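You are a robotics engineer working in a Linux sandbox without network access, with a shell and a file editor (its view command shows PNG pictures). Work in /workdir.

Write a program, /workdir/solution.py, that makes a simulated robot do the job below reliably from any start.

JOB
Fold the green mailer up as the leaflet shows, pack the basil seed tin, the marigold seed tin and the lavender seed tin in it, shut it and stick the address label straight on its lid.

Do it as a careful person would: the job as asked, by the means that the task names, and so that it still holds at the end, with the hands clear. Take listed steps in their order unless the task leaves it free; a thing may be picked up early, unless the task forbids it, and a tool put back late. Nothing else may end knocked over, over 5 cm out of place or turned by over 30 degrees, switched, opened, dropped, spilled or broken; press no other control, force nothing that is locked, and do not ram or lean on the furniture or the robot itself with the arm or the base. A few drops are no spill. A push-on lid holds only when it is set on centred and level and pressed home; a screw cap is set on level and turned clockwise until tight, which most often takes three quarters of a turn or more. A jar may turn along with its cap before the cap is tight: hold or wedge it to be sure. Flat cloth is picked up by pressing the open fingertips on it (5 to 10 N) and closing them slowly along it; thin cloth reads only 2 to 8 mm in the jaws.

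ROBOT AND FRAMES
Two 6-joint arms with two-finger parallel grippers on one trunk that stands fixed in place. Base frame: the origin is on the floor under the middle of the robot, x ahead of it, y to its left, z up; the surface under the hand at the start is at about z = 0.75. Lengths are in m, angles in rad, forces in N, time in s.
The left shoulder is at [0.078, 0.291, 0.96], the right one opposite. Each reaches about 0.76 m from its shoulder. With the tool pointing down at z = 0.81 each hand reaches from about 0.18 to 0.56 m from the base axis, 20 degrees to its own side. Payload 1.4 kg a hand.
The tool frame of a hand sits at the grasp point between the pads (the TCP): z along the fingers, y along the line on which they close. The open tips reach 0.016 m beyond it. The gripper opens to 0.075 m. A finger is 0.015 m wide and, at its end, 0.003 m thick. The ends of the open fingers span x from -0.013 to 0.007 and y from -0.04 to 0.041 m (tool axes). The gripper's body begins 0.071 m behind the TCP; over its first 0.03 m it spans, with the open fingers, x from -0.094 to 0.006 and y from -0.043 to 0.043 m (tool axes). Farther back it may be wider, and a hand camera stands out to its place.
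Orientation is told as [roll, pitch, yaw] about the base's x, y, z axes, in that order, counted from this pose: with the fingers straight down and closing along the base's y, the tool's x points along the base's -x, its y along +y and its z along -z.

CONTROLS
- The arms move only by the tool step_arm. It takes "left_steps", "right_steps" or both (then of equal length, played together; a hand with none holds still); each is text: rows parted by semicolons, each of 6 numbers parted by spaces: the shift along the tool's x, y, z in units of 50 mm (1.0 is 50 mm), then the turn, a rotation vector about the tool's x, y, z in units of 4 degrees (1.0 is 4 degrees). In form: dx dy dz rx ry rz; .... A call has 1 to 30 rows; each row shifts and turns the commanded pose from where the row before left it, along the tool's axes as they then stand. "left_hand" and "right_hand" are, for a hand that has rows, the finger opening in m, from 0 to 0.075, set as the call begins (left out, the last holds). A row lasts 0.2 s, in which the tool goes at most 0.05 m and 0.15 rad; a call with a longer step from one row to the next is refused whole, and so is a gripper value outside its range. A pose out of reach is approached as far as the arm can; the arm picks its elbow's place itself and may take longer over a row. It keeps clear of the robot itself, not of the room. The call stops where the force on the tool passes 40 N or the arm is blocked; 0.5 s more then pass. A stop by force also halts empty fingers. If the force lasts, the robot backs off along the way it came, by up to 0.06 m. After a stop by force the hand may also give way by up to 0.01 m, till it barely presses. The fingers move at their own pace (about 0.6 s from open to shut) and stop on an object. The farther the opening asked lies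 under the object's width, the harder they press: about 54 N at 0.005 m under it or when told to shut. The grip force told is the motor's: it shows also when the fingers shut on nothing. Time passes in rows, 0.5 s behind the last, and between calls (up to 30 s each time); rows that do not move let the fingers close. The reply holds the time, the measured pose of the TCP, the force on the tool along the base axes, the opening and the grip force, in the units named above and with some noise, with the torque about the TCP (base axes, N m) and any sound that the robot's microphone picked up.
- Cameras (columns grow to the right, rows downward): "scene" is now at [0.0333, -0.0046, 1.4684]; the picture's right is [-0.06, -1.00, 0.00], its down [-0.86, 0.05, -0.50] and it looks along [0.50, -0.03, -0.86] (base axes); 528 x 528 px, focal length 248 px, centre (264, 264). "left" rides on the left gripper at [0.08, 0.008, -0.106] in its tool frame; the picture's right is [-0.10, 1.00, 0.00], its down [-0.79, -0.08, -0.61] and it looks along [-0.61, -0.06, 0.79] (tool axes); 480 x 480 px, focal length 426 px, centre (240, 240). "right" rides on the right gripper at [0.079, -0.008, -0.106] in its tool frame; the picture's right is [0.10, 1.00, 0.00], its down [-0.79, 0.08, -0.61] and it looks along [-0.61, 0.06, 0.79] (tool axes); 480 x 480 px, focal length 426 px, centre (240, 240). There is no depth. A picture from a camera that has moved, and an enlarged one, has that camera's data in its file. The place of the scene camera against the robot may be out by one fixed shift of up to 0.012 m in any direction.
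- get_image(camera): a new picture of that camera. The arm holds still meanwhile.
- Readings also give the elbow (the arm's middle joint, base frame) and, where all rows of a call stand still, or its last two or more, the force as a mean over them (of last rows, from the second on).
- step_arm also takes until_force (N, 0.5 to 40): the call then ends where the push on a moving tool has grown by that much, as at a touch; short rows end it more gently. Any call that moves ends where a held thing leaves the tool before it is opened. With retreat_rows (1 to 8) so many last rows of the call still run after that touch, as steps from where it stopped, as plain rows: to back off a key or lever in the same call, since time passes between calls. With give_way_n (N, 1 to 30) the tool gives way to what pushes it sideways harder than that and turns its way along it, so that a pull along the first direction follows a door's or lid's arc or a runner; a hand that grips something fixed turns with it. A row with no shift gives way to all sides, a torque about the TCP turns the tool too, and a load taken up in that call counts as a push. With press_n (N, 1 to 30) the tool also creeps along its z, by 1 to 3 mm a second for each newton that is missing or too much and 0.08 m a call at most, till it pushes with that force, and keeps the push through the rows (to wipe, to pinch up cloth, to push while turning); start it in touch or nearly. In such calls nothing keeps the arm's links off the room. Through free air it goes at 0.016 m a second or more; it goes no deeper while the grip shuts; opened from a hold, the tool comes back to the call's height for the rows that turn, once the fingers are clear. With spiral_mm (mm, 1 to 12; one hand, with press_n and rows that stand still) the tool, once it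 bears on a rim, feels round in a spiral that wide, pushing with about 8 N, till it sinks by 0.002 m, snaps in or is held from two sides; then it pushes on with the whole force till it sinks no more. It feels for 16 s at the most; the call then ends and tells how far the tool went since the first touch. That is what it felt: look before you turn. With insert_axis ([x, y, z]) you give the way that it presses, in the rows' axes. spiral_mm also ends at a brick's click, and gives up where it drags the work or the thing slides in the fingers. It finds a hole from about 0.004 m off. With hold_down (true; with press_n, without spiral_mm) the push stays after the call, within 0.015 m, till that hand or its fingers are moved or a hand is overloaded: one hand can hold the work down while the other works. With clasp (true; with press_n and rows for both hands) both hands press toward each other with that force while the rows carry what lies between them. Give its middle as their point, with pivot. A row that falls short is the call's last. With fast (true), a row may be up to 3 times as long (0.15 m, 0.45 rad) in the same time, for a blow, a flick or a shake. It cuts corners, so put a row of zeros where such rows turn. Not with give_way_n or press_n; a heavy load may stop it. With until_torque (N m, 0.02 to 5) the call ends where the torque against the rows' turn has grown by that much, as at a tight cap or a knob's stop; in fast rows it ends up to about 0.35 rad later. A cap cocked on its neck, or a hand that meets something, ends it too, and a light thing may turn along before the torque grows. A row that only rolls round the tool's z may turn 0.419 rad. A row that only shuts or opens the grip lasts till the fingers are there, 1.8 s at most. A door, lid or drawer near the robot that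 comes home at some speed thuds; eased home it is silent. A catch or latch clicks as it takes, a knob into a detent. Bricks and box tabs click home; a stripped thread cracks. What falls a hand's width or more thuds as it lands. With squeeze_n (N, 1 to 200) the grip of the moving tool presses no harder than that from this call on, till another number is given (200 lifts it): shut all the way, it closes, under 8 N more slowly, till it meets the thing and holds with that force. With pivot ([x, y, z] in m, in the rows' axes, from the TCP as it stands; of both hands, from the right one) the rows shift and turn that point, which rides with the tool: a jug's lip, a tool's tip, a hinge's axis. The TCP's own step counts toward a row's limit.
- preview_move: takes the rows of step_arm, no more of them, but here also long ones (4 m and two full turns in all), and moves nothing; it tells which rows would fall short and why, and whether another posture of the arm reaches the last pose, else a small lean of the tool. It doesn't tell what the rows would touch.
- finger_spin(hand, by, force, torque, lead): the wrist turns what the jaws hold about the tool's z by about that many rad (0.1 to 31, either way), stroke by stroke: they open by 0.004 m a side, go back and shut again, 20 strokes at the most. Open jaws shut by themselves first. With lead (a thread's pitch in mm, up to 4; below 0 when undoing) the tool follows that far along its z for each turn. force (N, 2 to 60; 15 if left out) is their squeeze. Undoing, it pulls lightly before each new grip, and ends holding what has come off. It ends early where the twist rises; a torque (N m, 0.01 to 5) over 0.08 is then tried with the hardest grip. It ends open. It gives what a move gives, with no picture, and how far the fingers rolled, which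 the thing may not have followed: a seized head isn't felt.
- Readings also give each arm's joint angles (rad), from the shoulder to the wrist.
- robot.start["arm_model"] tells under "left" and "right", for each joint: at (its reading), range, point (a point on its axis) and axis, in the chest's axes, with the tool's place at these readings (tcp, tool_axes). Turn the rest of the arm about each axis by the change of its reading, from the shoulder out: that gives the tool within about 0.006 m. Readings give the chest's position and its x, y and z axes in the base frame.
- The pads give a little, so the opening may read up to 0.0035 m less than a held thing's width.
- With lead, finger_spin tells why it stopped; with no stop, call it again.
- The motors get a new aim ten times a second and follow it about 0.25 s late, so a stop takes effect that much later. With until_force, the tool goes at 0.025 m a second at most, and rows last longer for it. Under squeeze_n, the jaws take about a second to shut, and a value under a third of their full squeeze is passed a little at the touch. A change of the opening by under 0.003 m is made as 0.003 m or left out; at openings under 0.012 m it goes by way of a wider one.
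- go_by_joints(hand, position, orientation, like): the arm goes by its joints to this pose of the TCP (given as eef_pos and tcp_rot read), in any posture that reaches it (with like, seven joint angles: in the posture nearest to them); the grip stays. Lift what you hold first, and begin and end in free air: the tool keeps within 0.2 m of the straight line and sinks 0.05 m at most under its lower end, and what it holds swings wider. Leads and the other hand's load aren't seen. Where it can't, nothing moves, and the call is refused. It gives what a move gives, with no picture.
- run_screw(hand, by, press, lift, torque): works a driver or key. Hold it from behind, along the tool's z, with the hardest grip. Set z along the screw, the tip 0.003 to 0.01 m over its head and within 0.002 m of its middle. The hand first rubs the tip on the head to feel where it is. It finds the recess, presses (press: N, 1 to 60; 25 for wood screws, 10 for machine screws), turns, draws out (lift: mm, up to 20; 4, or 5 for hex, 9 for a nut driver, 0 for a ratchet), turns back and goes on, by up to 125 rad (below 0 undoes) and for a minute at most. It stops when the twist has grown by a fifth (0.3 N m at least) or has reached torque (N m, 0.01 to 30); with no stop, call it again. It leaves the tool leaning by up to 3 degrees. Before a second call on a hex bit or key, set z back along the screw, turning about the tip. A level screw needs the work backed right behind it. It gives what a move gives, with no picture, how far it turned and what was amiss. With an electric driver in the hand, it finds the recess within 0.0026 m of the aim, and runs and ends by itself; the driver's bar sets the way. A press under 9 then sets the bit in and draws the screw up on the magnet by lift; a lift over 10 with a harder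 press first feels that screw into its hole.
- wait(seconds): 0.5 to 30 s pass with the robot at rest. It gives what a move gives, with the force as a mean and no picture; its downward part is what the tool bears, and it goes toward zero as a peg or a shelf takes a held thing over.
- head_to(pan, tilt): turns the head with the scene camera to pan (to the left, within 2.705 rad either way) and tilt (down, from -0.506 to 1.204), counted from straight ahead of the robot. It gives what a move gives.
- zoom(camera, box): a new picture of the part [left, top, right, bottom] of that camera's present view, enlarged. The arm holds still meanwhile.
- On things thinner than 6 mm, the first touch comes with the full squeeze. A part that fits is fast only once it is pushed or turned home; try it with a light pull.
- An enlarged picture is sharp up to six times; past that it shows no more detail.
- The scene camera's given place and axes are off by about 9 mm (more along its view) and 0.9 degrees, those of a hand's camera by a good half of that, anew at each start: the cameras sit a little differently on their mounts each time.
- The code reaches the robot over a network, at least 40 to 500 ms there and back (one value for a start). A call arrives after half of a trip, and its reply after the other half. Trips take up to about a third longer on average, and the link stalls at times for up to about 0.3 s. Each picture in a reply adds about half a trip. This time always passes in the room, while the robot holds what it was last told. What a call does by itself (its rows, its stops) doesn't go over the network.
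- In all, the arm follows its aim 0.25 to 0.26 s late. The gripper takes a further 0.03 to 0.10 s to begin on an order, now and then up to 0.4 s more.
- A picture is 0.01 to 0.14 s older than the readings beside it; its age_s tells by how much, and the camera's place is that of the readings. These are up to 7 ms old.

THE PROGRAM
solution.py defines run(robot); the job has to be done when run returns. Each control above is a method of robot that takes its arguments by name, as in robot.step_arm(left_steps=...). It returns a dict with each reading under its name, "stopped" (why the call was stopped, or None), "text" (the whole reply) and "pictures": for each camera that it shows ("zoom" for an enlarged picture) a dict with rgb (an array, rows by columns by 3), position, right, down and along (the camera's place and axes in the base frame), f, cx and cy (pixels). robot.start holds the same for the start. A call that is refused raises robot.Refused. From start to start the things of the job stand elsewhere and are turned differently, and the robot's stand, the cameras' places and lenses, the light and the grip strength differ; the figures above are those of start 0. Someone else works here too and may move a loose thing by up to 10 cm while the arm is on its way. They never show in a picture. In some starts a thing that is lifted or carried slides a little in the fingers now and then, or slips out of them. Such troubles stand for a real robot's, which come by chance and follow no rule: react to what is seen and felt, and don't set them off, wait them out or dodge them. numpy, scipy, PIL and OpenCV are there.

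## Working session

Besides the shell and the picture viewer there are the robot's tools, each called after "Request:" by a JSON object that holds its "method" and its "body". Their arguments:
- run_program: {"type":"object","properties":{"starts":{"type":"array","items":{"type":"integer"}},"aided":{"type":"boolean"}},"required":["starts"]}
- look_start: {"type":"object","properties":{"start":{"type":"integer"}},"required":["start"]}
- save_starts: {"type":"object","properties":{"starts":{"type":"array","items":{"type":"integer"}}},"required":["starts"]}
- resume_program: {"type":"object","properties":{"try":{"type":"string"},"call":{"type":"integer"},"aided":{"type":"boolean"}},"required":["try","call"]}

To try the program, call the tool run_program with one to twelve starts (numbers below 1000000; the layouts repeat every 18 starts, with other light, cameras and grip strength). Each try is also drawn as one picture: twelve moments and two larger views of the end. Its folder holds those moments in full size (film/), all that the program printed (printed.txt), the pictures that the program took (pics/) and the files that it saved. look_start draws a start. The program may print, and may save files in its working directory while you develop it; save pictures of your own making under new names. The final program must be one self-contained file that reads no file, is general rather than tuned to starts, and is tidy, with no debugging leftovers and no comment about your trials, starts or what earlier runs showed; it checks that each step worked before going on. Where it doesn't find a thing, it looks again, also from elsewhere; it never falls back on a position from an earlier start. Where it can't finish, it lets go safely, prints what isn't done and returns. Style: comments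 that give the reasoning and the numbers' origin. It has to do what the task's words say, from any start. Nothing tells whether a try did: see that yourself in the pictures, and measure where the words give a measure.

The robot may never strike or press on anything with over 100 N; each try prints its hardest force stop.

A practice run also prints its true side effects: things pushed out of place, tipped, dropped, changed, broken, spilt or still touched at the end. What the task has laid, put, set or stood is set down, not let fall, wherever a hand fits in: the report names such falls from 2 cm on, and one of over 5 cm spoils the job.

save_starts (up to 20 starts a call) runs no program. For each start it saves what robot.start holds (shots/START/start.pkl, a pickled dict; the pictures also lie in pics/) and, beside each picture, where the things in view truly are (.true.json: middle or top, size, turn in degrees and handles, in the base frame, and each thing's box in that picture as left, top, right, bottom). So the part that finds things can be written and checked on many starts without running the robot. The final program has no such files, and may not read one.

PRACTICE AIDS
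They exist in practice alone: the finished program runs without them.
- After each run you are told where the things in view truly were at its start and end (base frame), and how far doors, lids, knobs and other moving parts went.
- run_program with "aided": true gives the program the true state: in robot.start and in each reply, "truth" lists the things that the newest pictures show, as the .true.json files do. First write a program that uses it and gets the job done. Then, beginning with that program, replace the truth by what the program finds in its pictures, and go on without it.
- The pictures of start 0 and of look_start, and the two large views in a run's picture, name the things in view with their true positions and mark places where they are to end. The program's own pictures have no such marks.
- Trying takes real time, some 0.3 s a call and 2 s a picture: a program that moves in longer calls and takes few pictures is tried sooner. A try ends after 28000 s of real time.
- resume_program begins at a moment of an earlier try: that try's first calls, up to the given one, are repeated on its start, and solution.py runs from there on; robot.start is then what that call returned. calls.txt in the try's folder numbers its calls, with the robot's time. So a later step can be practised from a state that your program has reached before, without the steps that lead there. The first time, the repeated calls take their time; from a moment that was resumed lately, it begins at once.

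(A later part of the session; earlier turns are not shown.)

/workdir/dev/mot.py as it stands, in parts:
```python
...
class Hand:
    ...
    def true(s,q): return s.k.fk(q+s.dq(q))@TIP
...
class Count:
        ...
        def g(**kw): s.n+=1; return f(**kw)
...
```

```bash
mkdir -p /workdir/src; cd /workdir; cat > src/a_geo.py <<'EOF'
"""Fold the green mailer, pack three seed tins, shut it and label it.

Lengths are in mm, angles in degrees (joints in rad), forces in N. A pose is a 4 x 4 matrix.
The box frame has its origin on the table under the middle of the mailer's floor, x to the right
along the front wall, y toward the lid and z up. "side" is +1 for right and -1 for left.
"""
import cv2
import numpy as np
from scipy.ndimage import map_coordinates
from scipy.optimize import least_squares
from scipy.spatial.transform import Rotation

X, Y, Z = np.eye(3)
RIGHT, LEFT = 1, -1
NAME = {RIGHT: "right", LEFT: "left"}
TABLE_Z = 750.0  # given with the task


class Trouble(Exception):
    """A step could not be done as planned; the caller looks again and decides."""


# ---------------------------------------------------------------- geometry

def sin(deg):
    return np.sin(np.radians(deg))


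def cos(deg):
    return np.cos(np.radians(deg))


def unit(v):
    return np.asarray(v, float) / np.linalg.norm(v)


def cross(a, b):
    return np.array([a[1] * b[2] - a[2] * b[1], a[2] * b[0] - a[0] * b[2], a[0] * b[1] - a[1] * b[0]])


def exp_rot(v):
    """Rotation matrix of a rotation vector in rad."""
    t = np.linalg.norm(v)
    if t < 1e-12:
        return np.eye(3)
    k = np.array([[0, -v[2], v[1]], [v[2], 0, -v[0]], [-v[1], v[0], 0]]) / t
    return np.eye(3) + np.sin(t) * k + (1 - np.cos(t)) * k @ k


def log_rot(r):
    return Rotation.from_matrix(r).as_rotvec()


def pose(r=np.eye(3), p=(0, 0, 0)):
    t = np.eye(4)
    t[:3, :3], t[:3, 3] = r, p
    return t


def shift(x, y, z):
    return pose(p=(x, y, z))


def turn(axis, deg, about=(0, 0, 0)):
    r = exp_rot(np.asarray(axis, float) * np.radians(deg))
    return pose(r, about - r @ about)


def inverse(t):
    return pose(t[:3, :3].T, -t[:3, :3].T @ t[:3, 3])


def apply(t, points):
    return np.asarray(points, float) @ t[:3, :3].T + t[:3, 3]


def blend(a, b, f):
    w = log_rot(b[:3, :3] @ a[:3, :3].T)
    return pose(exp_rot(w * f) @ a[:3, :3], a[:3, 3] + f * (b[:3, 3] - a[:3, 3]))


def gap(a, b):
    """Distance (mm) and angle (degrees) between two poses."""
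    return np.linalg.norm(a[:3, 3] - b[:3, 3]), np.degrees(np.linalg.norm(log_rot(a[:3, :3] @ b[:3, :3].T)))


def hand_pose(tip, back, camera):
    """Pose of the fingertips: back points from them to the wrist, camera roughly to the camera's side."""
    z = -unit(back)
    x = unit(camera - (np.dot(camera, z)) * z)
    return pose(np.c_[x, cross(z, x), z], tip)


def box_frame(x, y, yaw):
    """Box frame in the base frame; yaw 0 has the lid pointing straight away from the robot."""
    return shift(x, y, TABLE_Z) @ turn(Z, yaw - 90)


# ---------------------------------------------------------------- the mailer
# Measured on enlarged pictures of the flat blank. The card is 2 thick and bends about its middle.

FLOOR_X, FLOOR_Y = 85.75, 53.5  # creases of the side walls, and of the front and back walls
WALL = 49.7                     # height of the walls
EAR_X, TOP_X, INNER_X = 83.3, 135.7, 140.5
LID_Y, WING_X, TUCK_Y = 103.4, 77.3, 207.0
MID = 1.0


def both_halves(half):
    return half + [(-x, y) for x, y in reversed(half)]


def mailer_panels():
    """name: (parent, point on the crease, axis of folding up, outline in the flat blank)."""
    ear = [(EAR_X, 55.2), (128.5, 55.3), (132.3, 59.2), (132.3, 86.2), (107.8, 100.2), (EAR_X, 102.0)]
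    tuck = [(73.3, TUCK_Y), (73.3, 233), (71, 242), (64, 250), (53, 253.3)]
    wing = [(WING_X, 104.5), (88.5, 109.5), (99.5, 119.5), (109.5, 134), (119.1, 149.8), (119.1, 189.4), (WING_X, 204.7)]
    panels = {
        "floor": (None, None, None, both_halves([(FLOOR_X, -FLOOR_Y), (FLOOR_X, FLOOR_Y)])),
        "front": ("floor", (0, -FLOOR_Y), -X, both_halves([(EAR_X, -103.0), (EAR_X, -FLOOR_Y)])),
        "back": ("floor", (0, FLOOR_Y), X, both_halves([(EAR_X, FLOOR_Y), (EAR_X, LID_Y)])),
        "lid": ("back", (0, LID_Y), X, both_halves([(WING_X, LID_Y), (WING_X, TUCK_Y)])),
        "tuck": ("lid", (0, TUCK_Y), X, both_halves(tuck))}
    for side in (RIGHT, LEFT):
        def strip(x0, x1, y0, y1):
            return [(x0, -y0), (x1, -y1), (x1, y1), (x0, y0)]
        parts = {"front ear": ("front", EAR_X, [(x, -y) for x, y in reversed(ear)]),
                 "back ear": ("back", EAR_X, ear),
                 "outer": ("floor", FLOOR_X, strip(FLOOR_X, TOP_X, 53.8, 53.8)),
                 "top": (("outer", side), TOP_X, strip(TOP_X, INNER_X, 51.8, 51.5)),
                 "inner": (("top", side), INNER_X, strip(INNER_X, 188.5, 51.5, 48.3)),
                 "wing": ("lid", WING_X, wing)}
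        for name, (parent, crease, outline) in parts.items():
            outline = [(side * x, y) for x, y in outline][::side]
            panels[name, side] = (parent, (side * crease, 0), -side * Y, outline)
    return {name: (parent, at and np.array([*at, MID]), axis, np.array([(x, y, MID) for x, y in outline]))
            for name, (parent, at, axis, outline) in panels.items()}


PANELS = mailer_panels()


def panel_poses(angles):
    """For each panel, the pose that takes its points from the flat blank to the box frame."""
    poses = {"floor": np.eye(4)}
    for name, (parent, at, axis, _) in PANELS.items():
        if parent:
            poses[name] = poses[parent] @ turn(axis, angles.get(name, 0), at)
    return poses


# ---------------------------------------------------------------- the arms

TIP = shift(0, 0, 16)  # the fingertips end 16 beyond the TCP
DOWN = np.diag([-1.0, 1, -1])
JOINTS = [0, 1, 3, 4, 5, 6]  # the third of the seven readings is a dummy
# From readings of small free moves and of pressing on the table: a joint stays put until its aim
# leads by SLACK (rad), and gives way by 1 / STIFFNESS (rad per N mm).
SLACK = np.array([.005, .020, .010, .009, .011, .011])
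STIFFNESS = np.array([70, 70, 70, 10, 10.5, 10]) * 1000.0


class Arm:
    """Kinematics of one arm, with the errors of its readings as far as they have been measured."""

    def __init__(self, start, side):
        self.side, self.name = side, NAME[side]
        model, chest = start["arm_model"][self.name], np.array(start["chest position"])
        self.at, self.range = np.array(model["at"])[JOINTS], np.array(model["range"])[JOINTS]
        self.points = (np.array(model["point"])[JOINTS] + chest) * 1000
        self.axes = np.array([unit(a) for a in np.array(model["axis"])[JOINTS]])
        axes = Rotation.from_matrix(np.array(model["tool_axes"]).T).as_matrix()
        self.tool = pose(axes, (np.array(model["tcp"]) + chest) * 1000)
        self.offset = np.zeros(6)                      # true minus read joint angles
        self.sag = np.array([0, 0, 0, .015, 0, 0])     # rad per N m of gravity's torque
        self.mount = np.eye(4)                         # true against given place of the hand's camera
        # Link lengths for the closed-form solution, with the upper arm upright and the rest level.
        tcp, p, _ = self.chain([0, 0, np.pi / 2, 0, np.pi / 2, 0])
        self.foot, self.shoulder = p[0, :2], np.array([p[1, 0] - p[0, 0], p[1, 2]])
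        self.upper, self.fore = np.linalg.norm(p[2] - p[1]), np.linalg.norm(p[3] - p[2])
        self.crook = np.arctan2(p[3, 2] - p[2, 2], p[3, 0] - p[2, 0])
        self.knuckle = p[4, 0] - p[3, 0]
        self.wrist = apply(inverse(tcp @ TIP), [p[4, 0], p[5, 1], p[5, 2]])

    def chain(self, q):
        """TCP pose, and a point and the direction of each joint's axis."""
        r, p, points, axes = np.eye(3), np.zeros(3), [], []
        for point, axis, angle in zip(self.points, self.axes, q - self.at):
            points.append(r @ point + p)
            axes.append(r @ axis)
            step = exp_rot(axis * angle)
            p, r = p + r @ (point - step @ point), r @ step
        return pose(r, p) @ self.tool, np.array(points), np.array(axes)

    def jacobian(self, q):
        tcp, points, axes = self.chain(q)
        tip = tcp @ TIP
        return np.vstack([np.cross(axes, tip[:3, 3] - points).T, axes.T]), tip

    def gravity(self, q):
        """Rough torque of the arm's weight about each joint (N m); it only has to scale the sag."""
        tcp, p, axes = self.chain(q)
        at = np.array([p[1], (p[1] + p[2]) / 2, (p[2] + p[3]) / 2, (p[3] + p[4]) / 2, p[5], p[5] + 40 * tcp[:3, 2]])
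        mass = np.array([0, 1.4, 1.0, .45, .4, .7])
        return np.array([cross(mass[j:] @ (at[j:] - p[j]), -.00981 * Z) @ axes[j] for j in range(6)])

    def true_joints(self, q):
        return q + self.offset + self.sag * self.gravity(q)

    def tip(self, q):
        """Where the fingertips truly are at the joint readings q."""
        return self.chain(self.true_joints(q))[0] @ TIP

    def closed_form(self, tip):
        """Joint angles, elbow up, and the room (rad) left to limits, full stretch and singular poses."""
        x, z = tip[:3, 0], tip[:3, 2]
        wrist = apply(tip, self.wrist)
        out = np.r_[wrist[:2] - self.foot, 0]
        radius = np.linalg.norm(out)
        u = out / radius
        n = cross(Z, u)
        pitch = np.arctan2(-z[2], z @ u)
        a5 = u * np.sin(pitch) + Z * np.cos(pitch)
        r, h = np.array([radius, wrist[2]]) - self.shoulder - self.knuckle * np.array([np.cos(pitch), -np.sin(pitch)])
        c = (r * r + h * h - self.upper ** 2 - self.fore ** 2) / (2 * self.upper * self.fore)
        bend = np.arccos(np.clip(c, -1, 1))
        q2 = np.arctan2(r, h) - np.arctan2(self.fore * np.sin(bend), self.upper + self.fore * np.cos(bend))
        q3 = bend + self.crook
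        q = np.array([-np.arctan2(u[1], u[0]), q2, q3, pitch + np.pi / 2 - q2 - q3, np.arccos(np.clip(-z @ n, -1, 1)),
                      np.arctan2(x @ cross(z, a5), -x @ a5)])
        room = min((q - self.range[:, 0]).min(), (self.range[:, 1] - q).min(), bend - .25 if c < 1 else .75 - c,
                   min(q[4], np.pi - q[4]) - .25, (radius - 90) / 150)
        return q, room

    def refine(self, tip, q):
        for _ in range(6):
            j, now = self.jacobian(q)
            error = np.r_[tip[:3, 3] - now[:3, 3], log_rot(tip[:3, :3] @ now[:3, :3].T)]
            if np.abs(error[:3]).max() < .01 and np.abs(error[3:]).max() < 1e-4:
                break
            q = q + np.linalg.lstsq(j, error, rcond=1e-6)[0]
        return q

    def solve(self, tip):
        """Joint readings at which the fingertips are truly at this pose."""
        q, room = self.closed_form(tip)
        if room > -.1:
            q = self.refine(tip, q)
            q = q - self.offset - self.sag * self.gravity(q)
            if min((q - self.range[:, 0]).min(), (self.range[:, 1] - q).min()) > .025:
                return q
        raise Trouble(f"the {self.name} hand can't reach {np.round(tip[:3, 3])}")

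    def room(self, tips):
        return min(self.closed_form(t)[1] for t in tips)
EOF
cat > dev/chk.py <<'EOF'
# offline geometry checks (dev only)
import sys,pickle,json; sys.path.insert(0,'/workdir/src')
from a_geo import *
_st=pickle.load(open('/workdir/shots/3/start.pkl','rb'))
ARMS={s:Arm(_st,s) for s in(1,-1)}
def boxv(x,y,z): return np.array([(a,b,c) for a in x for b in y for c in z],float)
def cyl(a,b,r,n=10):
    a,b=np.array(a,float),np.array(b,float); d=unit(b-a); u=unit(cross(d,[.3,.5,.8])); v=cross(d,u)
    t=np.arange(n)*2*np.pi/n; c=r*(np.outer(np.cos(t),u)+np.outer(np.sin(t),v)); return np.vstack([a+c,b+c])
HN=['f-0','f-1','f-2','f+0','f+1','f+2','rail','body','motor','stalk','cam','j5','j4','link','fore','upper']
def hand_parts(w,side):
    o=[]; sg=-side
    for s in(-1,1):
        def sec(z,x0,t): return [(x,s*(w/2+y),z) for x in(6,x0) for y in(0,t)]
        o+=[np.array(sec(0,-5.5,2)+sec(-28,-30,6.5)),np.array(sec(-28,-30,6.5)+sec(-54,-52,16.7)),np.array(sec(-54,-52,16.7)+sec(-66,-95,22)+sec(-78,-95,27))]
    b=max(45,w/2+32)
    return o+[boxv((-95,6),(-b,b),(-78,-92)),boxv((-95,6),(-45,45),(-92,-107)),cyl((-44,0,-107),(-44,0,-160),29),boxv((-20,80),(sg*8-6,sg*8+6),(-130,-142)),boxv((72,100),(sg*8-14,sg*8+14),(-118,-152))]
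def arm_parts(side,q,w,arm=None):
    T,P,A=(arm or ARMS[side]).chain(q); T=T@TIP
    o=[apply(T,v) for v in hand_parts(w,side)]
    c5=P[4]+A[4]*((P[5]-P[4])@A[4])
    o+=[cyl(c5-A[4]*30,c5+A[4]*70,32),cyl(P[3]-A[3]*36,P[3]+A[3]*36,34),cyl(P[3],P[4],30),cyl(P[2],P[3],38),cyl(P[1],P[2],38)]
    return dict(zip(HN,o))
def box_parts(B,ang):
    ps=panel_poses(ang); return {str(n):apply(B@ps[n],np.vstack([v[3]+Z,v[3]-Z])) for n,v in PANELS.items()}
def gjk(A,B):
    v=A.mean(0)-B.mean(0); lo=0
    for _ in range(80):
        w=A[np.argmin(A@v)]-B[np.argmax(B@v)]; n=np.linalg.norm(v)
        if n<.05: break
        lo=max(lo,w@v/n)
        if n-lo<.3: break
        d=w-v; v=v+d*np.clip(-v@d/(d@d),0,1)
    return lo
def dist(P1,P2,cut=50):
    best=(cut,None,None); b2={j:(b.min(0),b.max(0)) for j,b in P2.items()}
    for i,a in P1.items():
        lo,hi=a.min(0),a.max(0)
        for j,b in P2.items():
            if np.linalg.norm(np.maximum(0,np.maximum(lo-b2[j][1],b2[j][0]-hi)))>=best[0]: continue
            d=gjk(a,b)
            if d<best[0]: best=(round(float(d),1),i,j)
    return best
# layouts: mailer x,y,yaw ; tray x,y ; label x,y
LAY={}
TR={0:(450,290),2:(450,290),4:(390,130),5:(450,150),6:(510,335),8:(565,330),12:(495,195),14:(395,190),15:(395,190)}
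LB={6:(524,-320),8:(574,-320)}
for s in range(18):
    d={}
    for c in('scene','left','right'):
        for t in json.load(open(f'/workdir/shots/{s}/pics/000_{c}.true.json'))['things']: d[t['name']]=t
    m=d['green mailer']; g=lambda n:tuple(np.array(d[n]['centre'][:2])*1000)
    LAY[s]=dict(box=(*g('green mailer'),m['yaw']+90),tray=g('seed tin tray') if 'seed tin tray' in d else TR[s],label=g('address label') if 'address label' in d else LB[s])
    LAY[s]['edge']=LAY[s]['label'][0]-215
def env_parts(L):
    tx,ty=L['tray']; lx,ly=L['label']; e=L['edge']
    return dict(table=boxv((e,1200),(-1200,1200),(720,750)),tray=boxv((tx-88,tx+88),(ty-88,ty+88),(750,791)),feeder=boxv((lx-23,lx+95),(ly-60,ly+60),(750,825)),label=boxv((lx-48,lx),(ly-30,ly+30),(822,826)),
        leaflet=np.vstack([boxv((e+415,e+418),(ly+130,ly+570),(750,751)),boxv((e+500,e+503),(ly+130,ly+570),(1040,1041))]),pole=cyl((0,0,0),(0,0,1400),42))
def draw(groups,ctr,views=('top','front','right'),S=1.0,N=500,B=None):
    ims=[]; R=np.eye(3) if B is None else B[:3,:3]@turn(Z,90)[:3,:3]
    for v in views:
        M=np.array({'top':([0,-1,0],[-1,0,0],[0,0,1]),'front':([0,-1,0],[0,0,-1],[-1,0,0]),'right':([1,0,0],[0,0,-1],[0,-1,0])}[v],float)@R.T
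        im=np.full((N,N,3),255,np.uint8); parts=[(p,c) for g,c in groups for p in g.values()]
        for p,col in sorted(parts,key=lambda a:(a[0]@M[2]).mean()):
            uv=((p-ctr)@M[:2].T*S+N/2).astype(np.int32); hl=cv2.convexHull(uv); ov=im.copy(); cv2.fillPoly(ov,[hl],col); im=cv2.addWeighted(ov,.5,im,.5,0); cv2.polylines(im,[hl],True,(0,0,0))
        ims.append(im)
    return np.hstack(ims)
if __name__=='__main__':
    a=ARMS[1]; rng=np.random.default_rng(0); e=0
    for i in range(200):
        q=rng.uniform([-1,0,.6,-1,.5,-2],[1,1.2,2.5,1.4,2.6,2]); q2,room=a.closed_form(a.chain(q)[0]@TIP)
        if room>0: e=max(e,np.abs(q-q2).max())
    print(e,a.wrist,a.upper,a.fore,a.knuckle,a.foot,a.shoulder)
    import time; t=time.time(); [a.closed_form(a.tool) for i in range(1000)]; print(time.time()-t); T=a.tip(q*0+[0,.5,1.5,1,1.5,0]); t=time.time(); [a.solve(T) for i in range(100)]; print(time.time()-t)
    for s in LAY: print(s,{k:np.round(v).tolist() for k,v in LAY[s].items()})
EOF
python3 dev/chk.py
```

```text
3.997572216958705 [-4.39940409e+01  4.62847909e-02 -1.82295591e+02] 263.99964015126994 252.18764838905173 73.98739857638782 [  59.9 -300. ] [ 20.01423641 959.9       ]
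0.04494881629943848
0.08730840682983398
0 {'box': [395.0, -69.0, -18.0], 'tray': [450, 290], 'label': [475.0, -370.0], 'edge': 260.0}
1 {'box': [396.0, -32.0, 28.0], 'tray': [442.0, 298.0], 'label': [474.0, -370.0], 'edge': 259.0}
2 {'box': [408.0, -4.0, -39.0], 'tray': [450, 290], 'label': [474.0, -370.0], 'edge': 259.0}
3 {'box': [461.0, -66.0, -3.0], 'tray': [514.0, 238.0], 'label': [524.0, -420.0], 'edge': 309.0}
4 {'box': [336.0, -229.0, -21.0], 'tray': [390, 130], 'label': [424.0, -520.0], 'edge': 209.0}
5 {'box': [411.0, -179.0, -30.0], 'tray': [450, 150], 'label': [474.0, -520.0], 'edge': 259.0}
6 {'box': [444.0, -30.0, 10.0], 'tray': [510, 335], 'label': [524, -320], 'edge': 309}
7 {'box': [462.0, -82.0, -29.0], 'tray': [493.0, 273.0], 'label': [524.0, -370.0], 'edge': 309.0}
8 {'box': [470.0, -3.0, 17.0], 'tray': [565, 330], 'label': [574, -320], 'edge': 359}
9 {'box': [296.0, -103.0, 18.0], 'tray': [358.0, 220.0], 'label': [373.0, -427.0], 'edge': 158.0}
10 {'box': [382.0, 58.0, -26.0], 'tray': [442.0, 344.0], 'label': [474.0, -320.0], 'edge': 259.0}
11 {'box': [358.0, 45.0, 18.0], 'tray': [402.0, 380.0], 'label': [424.0, -320.0], 'edge': 209.0}
12 {'box': [434.0, -145.0, -30.0], 'tray': [495, 195], 'label': [524.0, -470.0], 'edge': 309.0}
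13 {'box': [365.0, -153.0, -28.0], 'tray': [397.0, 158.0], 'label': [424.0, -520.0], 'edge': 209.0}
14 {'box': [353.0, -132.0, 10.0], 'tray': [395, 190], 'label': [424.0, -470.0], 'edge': 209.0}
15 {'box': [328.0, -122.0, -5.0], 'tray': [395, 190], 'label': [424.0, -470.0], 'edge': 209.0}
16 {'box': [442.0, -103.0, 5.0], 'tray': [515.0, 209.0], 'label': [513.0, -475.0], 'edge': 298.0}
17 {'box': [482.0, -140.0, -25.0], 'tray': [548.0, 169.0], 'label': [574.0, -470.0], 'edge': 359.0}
```

```bash
cd /workdir; ls; ls dev src runs; cat src/a_geo.py
```

```text
dev
pics
runs
shots
solution.py
src
start0
view
dev:
chk.py
e1.py
e2.py
e3.py
e4.py
e5.py
e6.py
e7.py
e8.py
e9.py
errfit.py
flat.py
geo.py
kin.py
mont.py
mot.py
rect.py
shape.py

runs:
002_start3
003_start3
004_start3
005_start3
006_start16
006_start3
007_start3
008_start3
009_start3
010_start3
011_start3
012_start3
013_start3
014_start3
015_start16
015_start3
016_start16
017_start3
018_start3
019_start3
020_start3
021_start3

src:
a_geo.py
"""Fold the green mailer, pack three seed tins, shut it and label it.

Lengths are in mm, angles in degrees (joints in rad), forces in N. A pose is a 4 x 4 matrix.
The box frame has its origin on the table under the middle of the mailer's floor, x to the right
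along the front wall, y toward the lid and z up. "side" is +1 for right and -1 for left.
"""
import cv2
import numpy as np
from scipy.ndimage import map_coordinates
from scipy.optimize import least_squares
from scipy.spatial.transform import Rotation

X, Y, Z = np.eye(3)
RIGHT, LEFT = 1, -1
NAME = {RIGHT: "right", LEFT: "left"}
TABLE_Z = 750.0  # given with the task


class Trouble(Exception):
    """A step could not be done as planned; the caller looks again and decides."""


# ---------------------------------------------------------------- geometry

def sin(deg):
    return np.sin(np.radians(deg))


def cos(deg):
    return np.cos(np.radians(deg))


def unit(v):
    return np.asarray(v, float) / np.linalg.norm(v)


def cross(a, b):
    return np.array([a[1] * b[2] - a[2] * b[1], a[2] * b[0] - a[0] * b[2], a[0] * b[1] - a[1] * b[0]])


def exp_rot(v):
    """Rotation matrix of a rotation vector in rad."""
    t = np.linalg.norm(v)
    if t < 1e-12:
        return np.eye(3)
    k = np.array([[0, -v[2], v[1]], [v[2], 0, -v[0]], [-v[1], v[0], 0]]) / t
    return np.eye(3) + np.sin(t) * k + (1 - np.cos(t)) * k @ k


def log_rot(r):
    return Rotation.from_matrix(r).as_rotvec()


def pose(r=np.eye(3), p=(0, 0, 0)):
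    t = np.eye(4)
    t[:3, :3], t[:3, 3] = r, p
    return t


def shift(x, y, z):
    return pose(p=(x, y, z))


def turn(axis, deg, about=(0, 0, 0)):
    r = exp_rot(np.asarray(axis, float) * np.radians(deg))
    return pose(r, about - r @ about)


def inverse(t):
    return pose(t[:3, :3].T, -t[:3, :3].T @ t[:3, 3])


def apply(t, points):
    return np.asarray(points, float) @ t[:3, :3].T + t[:3, 3]


def blend(a, b, f):
    w = log_rot(b[:3, :3] @ a[:3, :3].T)
    return pose(exp_rot(w * f) @ a[:3, :3], a[:3, 3] + f * (b[:3, 3] - a[:3, 3]))


def gap(a, b):
    """Distance (mm) and angle (degrees) between two poses."""
    return np.linalg.norm(a[:3, 3] - b[:3, 3]), np.degrees(np.linalg.norm(log_rot(a[:3, :3] @ b[:3, :3].T)))


def hand_pose(tip, back, camera):
    """Pose of the fingertips: back points from them to the wrist, camera roughly to the camera's side."""
    z = -unit(back)
    x = unit(camera - (np.dot(camera, z)) * z)
    return pose(np.c_[x, cross(z, x), z], tip)


def box_frame(x, y, yaw):
    """Box frame in the base frame; yaw 0 has the lid pointing straight away from the robot."""
    return shift(x, y, TABLE_Z) @ turn(Z, yaw - 90)


# ---------------------------------------------------------------- the mailer
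# Measured on enlarged pictures of the flat blank. The card is 2 thick and bends about its middle.

FLOOR_X, FLOOR_Y = 85.75, 53.5  # creases of the side walls, and of the front and back walls
WALL = 49.7                     # height of the walls
EAR_X, TOP_X, INNER_X = 83.3, 135.7, 140.5
LID_Y, WING_X, TUCK_Y = 103.4, 77.3, 207.0
MID = 1.0


def both_halves(half):
    return half + [(-x, y) for x, y in reversed(half)]


def mailer_panels():
    """name: (parent, point on the crease, axis of folding up, outline in the flat blank)."""
    ear = [(EAR_X, 55.2), (128.5, 55.3), (132.3, 59.2), (132.3, 86.2), (107.8, 100.2), (EAR_X, 102.0)]
    tuck = [(73.3, TUCK_Y), (73.3, 233), (71, 242), (64, 250), (53, 253.3)]
    wing = [(WING_X, 104.5), (88.5, 109.5), (99.5, 119.5), (109.5, 134), (119.1, 149.8), (119.1, 189.4), (WING_X, 204.7)]
    panels = {
        "floor": (None, None, None, both_halves([(FLOOR_X, -FLOOR_Y), (FLOOR_X, FLOOR_Y)])),
        "front": ("floor", (0, -FLOOR_Y), -X, both_halves([(EAR_X, -103.0), (EAR_X, -FLOOR_Y)])),
        "back": ("floor", (0, FLOOR_Y), X, both_halves([(EAR_X, FLOOR_Y), (EAR_X, LID_Y)])),
        "lid": ("back", (0, LID_Y), X, both_halves([(WING_X, LID_Y), (WING_X, TUCK_Y)])),
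        "tuck": ("lid", (0, TUCK_Y), X, both_halves(tuck))}
    for side in (RIGHT, LEFT):
        def strip(x0, x1, y0, y1):
            return [(x0, -y0), (x1, -y1), (x1, y1), (x0, y0)]
        parts = {"front ear": ("front", EAR_X, [(x, -y) for x, y in reversed(ear)]),
                 "back ear": ("back", EAR_X, ear),
                 "outer": ("floor", FLOOR_X, strip(FLOOR_X, TOP_X, 53.8, 53.8)),
                 "top": (("outer", side), TOP_X, strip(TOP_X, INNER_X, 51.8, 51.5)),
                 "inner": (("top", side), INNER_X, strip(INNER_X, 188.5, 51.5, 48.3)),
                 "wing": ("lid", WING_X, wing)}
        for name, (parent, crease, outline) in parts.items():
            outline = [(side * x, y) for x, y in outline][::side]
            panels[name, side] = (parent, (side * crease, 0), -side * Y, outline)
    return {name: (parent, at and np.array([*at, MID]), axis, np.array([(x, y, MID) for x, y in outline]))
            for name, (parent, at, axis, outline) in panels.items()}


PANELS = mailer_panels()


def panel_poses(angles):
    """For each panel, the pose that takes its points from the flat blank to the box frame."""
    poses = {"floor": np.eye(4)}
    for name, (parent, at, axis, _) in PANELS.items():
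        if parent:
            poses[name] = poses[parent] @ turn(axis, angles.get(name, 0), at)
    return poses


# ---------------------------------------------------------------- the arms

TIP = shift(0, 0, 16)  # the fingertips end 16 beyond the TCP
DOWN = np.diag([-1.0, 1, -1])
JOINTS = [0, 1, 3, 4, 5, 6]  # the third of the seven readings is a dummy
# From readings of small free moves and of pressing on the table: a joint stays put until its aim
# leads by SLACK (rad), and gives way by 1 / STIFFNESS (rad per N mm).
SLACK = np.array([.005, .020, .010, .009, .011, .011])
STIFFNESS = np.array([70, 70, 70, 10, 10.5, 10]) * 1000.0


class Arm:
    """Kinematics of one arm, with the errors of its readings as far as they have been measured."""

    def __init__(self, start, side):
        self.side, self.name = side, NAME[side]
        model, chest = start["arm_model"][self.name], np.array(start["chest position"])
        self.at, self.range = np.array(model["at"])[JOINTS], np.array(model["range"])[JOINTS]
        self.points = (np.array(model["point"])[JOINTS] + chest) * 1000
        self.axes = np.array([unit(a) for a in np.array(model["axis"])[JOINTS]])
        axes = Rotation.from_matrix(np.array(model["tool_axes"]).T).as_matrix()
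        self.tool = pose(axes, (np.array(model["tcp"]) + chest) * 1000)
        self.offset = np.zeros(6)                      # true minus read joint angles
        self.sag = np.array([0, 0, 0, .015, 0, 0])     # rad per N m of gravity's torque
        self.mount = np.eye(4)                         # true against given place of the hand's camera
        # Link lengths for the closed-form solution, with the upper arm upright and the rest level.
        tcp, p, _ = self.chain([0, 0, np.pi / 2, 0, np.pi / 2, 0])
        self.foot, self.shoulder = p[0, :2], np.array([p[1, 0] - p[0, 0], p[1, 2]])
        self.upper, self.fore = np.linalg.norm(p[2] - p[1]), np.linalg.norm(p[3] - p[2])
        self.crook = np.arctan2(p[3, 2] - p[2, 2], p[3, 0] - p[2, 0])
        self.knuckle = p[4, 0] - p[3, 0]
        self.wrist = apply(inverse(tcp @ TIP), [p[4, 0], p[5, 1], p[5, 2]])

    def chain(self, q):
        """TCP pose, and a point and the direction of each joint's axis."""
        r, p, points, axes = np.eye(3), np.zeros(3), [], []
        for point, axis, angle in zip(self.points, self.axes, q - self.at):
            points.append(r @ point + p)
            axes.append(r @ axis)
            step = exp_rot(axis * angle)
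            p, r = p + r @ (point - step @ point), r @ step
        return pose(r, p) @ self.tool, np.array(points), np.array(axes)

    def jacobian(self, q):
        tcp, points, axes = self.chain(q)
        tip = tcp @ TIP
        return np.vstack([np.cross(axes, tip[:3, 3] - points).T, axes.T]), tip

    def gravity(self, q):
        """Rough torque of the arm's weight about each joint (N m); it only has to scale the sag."""
        tcp, p, axes = self.chain(q)
        at = np.array([p[1], (p[1] + p[2]) / 2, (p[2] + p[3]) / 2, (p[3] + p[4]) / 2, p[5], p[5] + 40 * tcp[:3, 2]])
        mass = np.array([0, 1.4, 1.0, .45, .4, .7])
        return np.array([cross(mass[j:] @ (at[j:] - p[j]), -.00981 * Z) @ axes[j] for j in range(6)])

    def true_joints(self, q):
        return q + self.offset + self.sag * self.gravity(q)

    def tip(self, q):
        """Where the fingertips truly are at the joint readings q."""
        return self.chain(self.true_joints(q))[0] @ TIP

    def closed_form(self, tip):
        """Joint angles, elbow up, and the room (rad) left to limits, full stretch and singular poses."""
        x, z = tip[:3, 0], tip[:3, 2]
        wrist = apply(tip, self.wrist)
        out = np.r_[wrist[:2] - self.foot, 0]
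        radius = np.linalg.norm(out)
        u = out / radius
        n = cross(Z, u)
        pitch = np.arctan2(-z[2], z @ u)
        a5 = u * np.sin(pitch) + Z * np.cos(pitch)
        r, h = np.array([radius, wrist[2]]) - self.shoulder - self.knuckle * np.array([np.cos(pitch), -np.sin(pitch)])
        c = (r * r + h * h - self.upper ** 2 - self.fore ** 2) / (2 * self.upper * self.fore)
        bend = np.arccos(np.clip(c, -1, 1))
        q2 = np.arctan2(r, h) - np.arctan2(self.fore * np.sin(bend), self.upper + self.fore * np.cos(bend))
        q3 = bend + self.crook
        q = np.array([-np.arctan2(u[1], u[0]), q2, q3, pitch + np.pi / 2 - q2 - q3, np.arccos(np.clip(-z @ n, -1, 1)),
                      np.arctan2(x @ cross(z, a5), -x @ a5)])
        room = min((q - self.range[:, 0]).min(), (self.range[:, 1] - q).min(), bend - .25 if c < 1 else .75 - c,
                   min(q[4], np.pi - q[4]) - .25, (radius - 90) / 150)
        return q, room

    def refine(self, tip, q):
        for _ in range(6):
            j, now = self.jacobian(q)
            error = np.r_[tip[:3, 3] - now[:3, 3], log_rot(tip[:3, :3] @ now[:3, :3].T)]
            if np.abs(error[:3]).max() < .01 and np.abs(error[3:]).max() < 1e-4:
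                break
            q = q + np.linalg.lstsq(j, error, rcond=1e-6)[0]
        return q

    def solve(self, tip):
        """Joint readings at which the fingertips are truly at this pose."""
        q, room = self.closed_form(tip)
        if room > -.1:
            q = self.refine(tip, q)
            q = q - self.offset - self.sag * self.gravity(q)
            if min((q - self.range[:, 0]).min(), (self.range[:, 1] - q).min()) > .025:
                return q
        raise Trouble(f"the {self.name} hand can't reach {np.round(tip[:3, 3])}")

    def room(self, tips):
        return min(self.closed_form(t)[1] for t in tips)
```

```bash
cd /workdir; cat dev/kin.py; cat dev/mot.py
```

```text
import numpy as np, pickle, time
from scipy.spatial.transform import Rotation as Rot
R0=np.diag([-1.,1,-1])
def rv(v): return Rot.from_rotvec(np.asarray(v,float)).as_matrix()
def logR(R): return Rot.from_matrix(R).as_rotvec()
def rpy2R(r): return Rot.from_euler('xyz',r).as_matrix()@R0
def R2rpy(R): return Rot.from_matrix(R@R0).as_euler('xyz')
def T_(R,p):
    T=np.eye(4); T[:3,:3]=R; T[:3,3]=p; return T
def inv(T):
    return T_(T[:3,:3].T,-T[:3,:3].T@T[:3,3])
def axrot(a,t):
    K=np.array([[0,-a[2],a[1]],[a[2],0,-a[0]],[-a[1],a[0],0]])
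    return np.eye(3)+np.sin(t)*K+(1-np.cos(t))*K@K
J6=[0,1,3,4,5,6]
class Kin:
    def __init__(s,m,chest):
        s.at=np.array(m['at'])[J6]; s.rng=np.array(m['range'])[J6]
        s.pt=np.array(m['point'])[J6]+chest; s.ax=np.array(m['axis'])[J6]
        s.ax/=np.linalg.norm(s.ax,axis=1)[:,None]
        U,_,V=np.linalg.svd(np.array(m['tool_axes']).T)
        s.T0=T_(U@V,np.array(m['tcp'])+chest)
    def chain(s,q):
        R=np.eye(3); p=np.zeros(3); P=[];A=[]
        for i in range(6):
            P.append(R@s.pt[i]+p); A.append(R@s.ax[i])
            Ri=axrot(s.ax[i],q[i]-s.at[i]); p=p+R@(s.pt[i]-Ri@s.pt[i]); R=R@Ri
        return T_(R,p)@s.T0,np.array(P),np.array(A)
    def fk(s,q): return s.chain(q)[0]
    def jac(s,q):
        T,P,A=s.chain(q); return np.vstack([np.cross(A,T[:3,3]-P).T,A.T]),T
    def ik(s,T,q,it=40,lim=True):
        q=np.array(q,float)
        for _ in range(it):
            J,C=s.jac(q); e=np.r_[T[:3,3]-C[:3,3],logR(T[:3,:3]@C[:3,:3].T)]
            if np.abs(e).max()<1e-5: break
            W=np.array([1,1,1,.25,.25,.25]); J=J*W[:,None]
            d=np.linalg.solve(J.T@J+1e-5*np.eye(6),J.T@(e*W)); d*=min(1,.4/np.abs(d).max())
            q=q+d
            if lim: q=np.clip(q,s.rng[:,0],s.rng[:,1])
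        C=s.fk(q); err=np.linalg.norm(T[:3,3]-C[:3,3])+.25*np.linalg.norm(logR(T[:3,:3]@C[:3,:3].T))
        return q,err
def rows_from(T0,Ts):
    out=[]
    for T in Ts:
        D=inv(T0)@T; out.append(np.r_[D[:3,3]/.05,logR(D[:3,:3])/np.radians(4)]); T0=T
    return '; '.join(' '.join('%.5f'%x for x in r) for r in out)
def meas(r,h): return T_(rpy2R(r[h+'_tcp_rot']),r[h+'_eef_pos'])
def qof(r,h): return np.array(r[h+'_joint angles'])[J6]
np.set_printoptions(suppress=True)
DB=np.array([.006,.020,.010,.009,.011,.012])
def X(x): return T_(rv(x[3:]),x[:3])
def interp(A,B,n):
    w=logR(B[:3,:3]@A[:3,:3].T)
    return [T_(rv(w*k/n)@A[:3,:3],A[:3,3]+(B[:3,3]-A[:3,3])*k/n) for k in range(1,n+1)]
def nsteps(A,B,ds,da):
    return max(1,int(np.ceil(max(np.linalg.norm(B[:3,3]-A[:3,3])/ds,np.linalg.norm(logR(B[:3,:3]@A[:3,:3].T))/da)-1e-6)))
def grav(k,q):
    T,P,A=k.chain(q); g=np.array([0,0,-9.81])
    pts=[(1,(P[1]+P[2])/2,1.4),(2,(P[2]+P[3])/2,1.0),(3,(P[3]+P[4])/2,.45),(4,P[5],.4),(5,P[5]+T[:3,2]*.04,.7)]
    return np.array([sum(m*np.cross(c-P[j],g)@A[j] for l,c,m in pts if l>=j) for j in range(6)])
CAL3={'right':([7.4,.1,11.9,14.3,28.7,-34.7],[-1.3,-1.7,2.9,-2.1,.4,-1.5],[0,.5,-4.8,16.5,-2.4,0]),
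      'left':([-20.1,34.1,-45.8,78.8,-6.5,-24.6],[-3.2,-1.7,5.5,-.9,7.8,9.8],[0,-1,1.6,16.2,7.1,0])}
KP=np.array([70,70,70,10,10.5,10.])
TIP=T_(np.eye(3),[0,0,.016])
class Unreach(Exception): pass
class Hand:
    """poses are of the fingertips' end (16 mm beyond the TCP), as they truly are"""
    def __init__(s,st,h):
        s.h=h; s.k=Kin(st['arm_model'][h],np.array(st['chest position']))
        s.o,s.mount,s.g=[np.array(v)/1000 for v in CAL3[h]]
        s.q=qof(st,h); s.sync(st)
    def dq(s,q): return s.o+s.g*grav(s.k,q)
    def true(s,q): return s.k.fk(q+s.dq(q))@TIP
    def sync(s,r):
        s.cmd=meas(r,s.h); s.q=s.k.ik(s.cmd,qof(r,s.h),lim=False)[0]; s.qd=s.q.copy(); s.off=np.zeros(6); s.des=s.true(s.q); s.F=np.zeros(3); s.Fn=np.zeros(3)
    def ik(s,T,q0):
        q,e=s.k.ik(T@inv(TIP),q0+s.dq(q0),lim=False); q=q-s.dq(q-s.o)
        m=min((q-s.k.rng[:,0]).min(),(s.k.rng[:,1]-q).min())
        if e>1e-3 or m<.03: raise Unreach('%s %s e=%.4f q=%s'%(s.h,np.round(T[:3,3],3),e,np.round(q,2)))
        return q
class Count:
    def __init__(s,rb,n): s.rb=rb; s.n=n; s.start=rb.start
    def __getattr__(s,k):
        f=getattr(s.rb,k)
        def g(**kw): s.n+=1; return f(**kw)
        return g
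class Bot:
    def __init__(s,robot,load=None):
        if load:
            d,n=pickle.load(open(load,'rb')); d['H']={h:(lambda o:(o.__dict__.update(v),setattr(o,'k',Kin(d['st']['arm_model'][h],np.array(d['st']['chest position']))),o)[2])(Hand.__new__(Hand)) for h,v in d['H'].items()}
            s.__dict__.update(d); s.rb=Count(robot,n); return
        s.rb=Count(robot,0); s.r=robot.start; s.st=robot.start
        s.H={h:Hand(s.r,h) for h in('left','right')}
        s.truth={}; s.cam=s.r['pictures']['scene']
        s.note(s.r)
    def save(s,name):
        d={k:v for k,v in s.__dict__.items() if k!='rb'}; d['H']={h:{k:v for k,v in H.__dict__.items() if k!='k'} for h,H in s.H.items()}
        pickle.dump((d,s.rb.n),open(name+'.pkl','wb')); print('SAVED',name,'call',s.rb.n)
    def note(s,r):
        s.r=r
        for t in r.get('truth',[]): s.truth[t['name']]=t
        for h,H in s.H.items(): H.q=H.k.ik(meas(r,h),qof(r,h),lim=False)[0]
    def pose(s,h): return s.H[h].true(s.H[h].q)
    def resync(s,h):
        H=s.H[h]; T=H.k.fk(H.qd); r=s.rb.go_by_joints(hand=h,position=list(T[:3,3]),orientation=list(R2rpy(T[:3,:3]))); s.note(r)
        H.cmd=T; H.off[:]=0
    def playq(s,Q,grip={},**kw):
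        n=max(len(p) for p in Q.values())
        for a in range(0,n,30):
            args=dict(kw)
            for h,p in Q.items():
                H=s.H[h]; p=(list(p)+[p[-1]]*(n-len(p)))[a:a+30]; C=[]
                F0=H.F.copy()
                for i,q in enumerate(p):
                    F=F0+(H.Fn-F0)*min(1,(i+1)/min(len(p),5)); J,M=H.k.jac(q); dq=J.T@np.r_[F,np.cross(M[:3,2]*.016,F)]/KP
                    H.off=np.clip(H.off+(q+dq-H.qd-getattr(H,'dqf',0))*8,-DB,DB); H.qd=q; H.dqf=dq; H.F=F; C.append(H.k.fk(q+H.off+dq))
                args[h+'_steps']=rows_from(H.cmd,C); H.cmd=C[-1]; H.des=H.true(H.qd)
                if h in grip: args[h+'_hand']=grip[h]
            r=s.rb.step_arm(**args); s.note(r)
            if r['stopped']:
                print('STOP',r['stopped'])
                for h in Q: s.H[h].sync(r)
                break
        return r
    def play(s,paths,grip={},**kw):
        Q={}
        for h,p in paths.items():
            q=s.H[h].qd; Q[h]=[]
            for T in p: q=s.H[h].ik(T,q); Q[h].append(q)
        return s.playq(Q,grip,**kw)
    def swing(s,grip={},**tg):
        Q={}
        q1={h:s.H[h].ik(T,s.H[h].qd) for h,T in tg.items()}; n=1
        for h in tg:
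            H=s.H[h]; F=[H.k.fk(H.qd+(q1[h]-H.qd)*k/20) for k in range(21)]
            n=max(n,int(np.ceil(max(nsteps(a,b,.00028,.0008) for a,b in zip(F,F[1:]))/5)))
        return s.playq({h:[s.H[h].qd+(q1[h]-s.H[h].qd)*min(k/n,1) for k in range(1,n+3)] for h in tg},grip)
    def go(s,ds=.025,da=.08,grip={},kw={},hold=0,**tg):
        P={h:[] for h in tg}; cur={h:s.H[h].des for h in tg}
        tg={h:(v if isinstance(v,list) else [v]) for h,v in tg.items()}
        for i in range(max(map(len,tg.values()))):
            nx={h:v[min(i,len(v)-1)] for h,v in tg.items()}
            n=max(nsteps(cur[h],nx[h],ds,da) for h in tg)
            for h in tg: P[h]+=interp(cur[h],nx[h],n)
            cur=nx
        for h in tg: P[h]+=[P[h][-1]]*hold
        return s.play(P,grip,**kw)
    def force(s,h,F,n=5):
        s.H[h].Fn=s.B[:3,:3]@np.array(F,float)
        if n: return s.playq({h:[s.H[h].qd]*n})
    def grip(s,h,w,n=3,**kw): return s.playq({h:[s.H[h].qd]*n},{h:w},**kw)
    def rep(s,tag,*hs):
        o=str(tag); Bi=inv(s.B)
        for h in hs:
            M=Bi@s.pose(h); D=Bi@s.H[h].des
            o+=' %s p=%s err=%s rot=%.1f F=%s w=%.1f'%(h[0],np.round(M[:3,3]*1000,1),np.round((M[:3,3]-D[:3,3])*1000,1),np.degrees(np.linalg.norm(logR(M[:3,:3]@D[:3,:3].T))),np.round(Bi[:3,:3]@s.r[h+'_ft_force'],1),s.r[h+'_gripper_width']*1000)
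        ex=[l for l in s.r['text'].split('\n') if 'sound' in l or 'heard' in l or 'click' in l]
        print(o,*ex,{t['name'][13:]:t['now'] for t in s.r.get('truth',[]) if 'now' in t and abs(t['now'])>.5},*[(np.round(Bi@np.r_[t['centre'],1]*1000)[:3].tolist(),t['yaw'],t['tilt']) for t in s.r.get('truth',[]) if t['name']=='green mailer'])
    def ang(s,tag=''):
        print('   ',tag,{t['name'][13:]:t['now'] for t in s.r.get('truth',[]) if 'now' in t and abs(t['now'])>.5},[ (t['centre'],t['yaw'],t['tilt']) for t in s.r.get('truth',[]) if t['name']=='green mailer'])
    def seen(s,r):
        s.r=dict(s.r,truth=r.get('truth',[]))
        for t in r.get('truth',[]): s.truth[t['name']]=t
    def look(s,P=None,half=.2):
        c=s.cam; P=s.P(0,40,20) if P is None else P
        d=np.array(P)-c['position']; z=d@c['along']; u=c['cx']+c['f']*d@c['right']/z; v=c['cy']+c['f']*d@c['down']/z; w=max(44,half*c['f']/z)
        r=s.rb.zoom(camera='scene',box=[int(u-w),int(v-w),int(u+w),int(v+w)]); s.seen(r)
        return r['pictures']['zoom']
    def pic(s,cam):
        r=s.rb.get_image(camera=cam); s.seen(r)
        return r['pictures'][cam]
    def box_from_truth(s):
        m=s.truth['green mailer']; s.B=T_(Rz(m['yaw']),[m['centre'][0],m['centre'][1],.75])
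    def P(s,x,y,z): return (s.B@np.array([x/1000,y/1000,z/1000,1]))[:3]
    def T(s,x,y,z,R):
        """R is given in a frame that equals the base frame when the box lies straight"""
        return T_(s.B[:3,:3]@Rz(90)@R@R0,s.P(x,y,z))
def Rz(d): return rv([0,0,np.radians(d)])
def Ry(d): return rv([0,np.radians(d),0])
def Rx(d): return rv([np.radians(d),0,0])
def cosd(a): return np.cos(np.radians(a))
def sind(a): return np.sin(np.radians(a))
```

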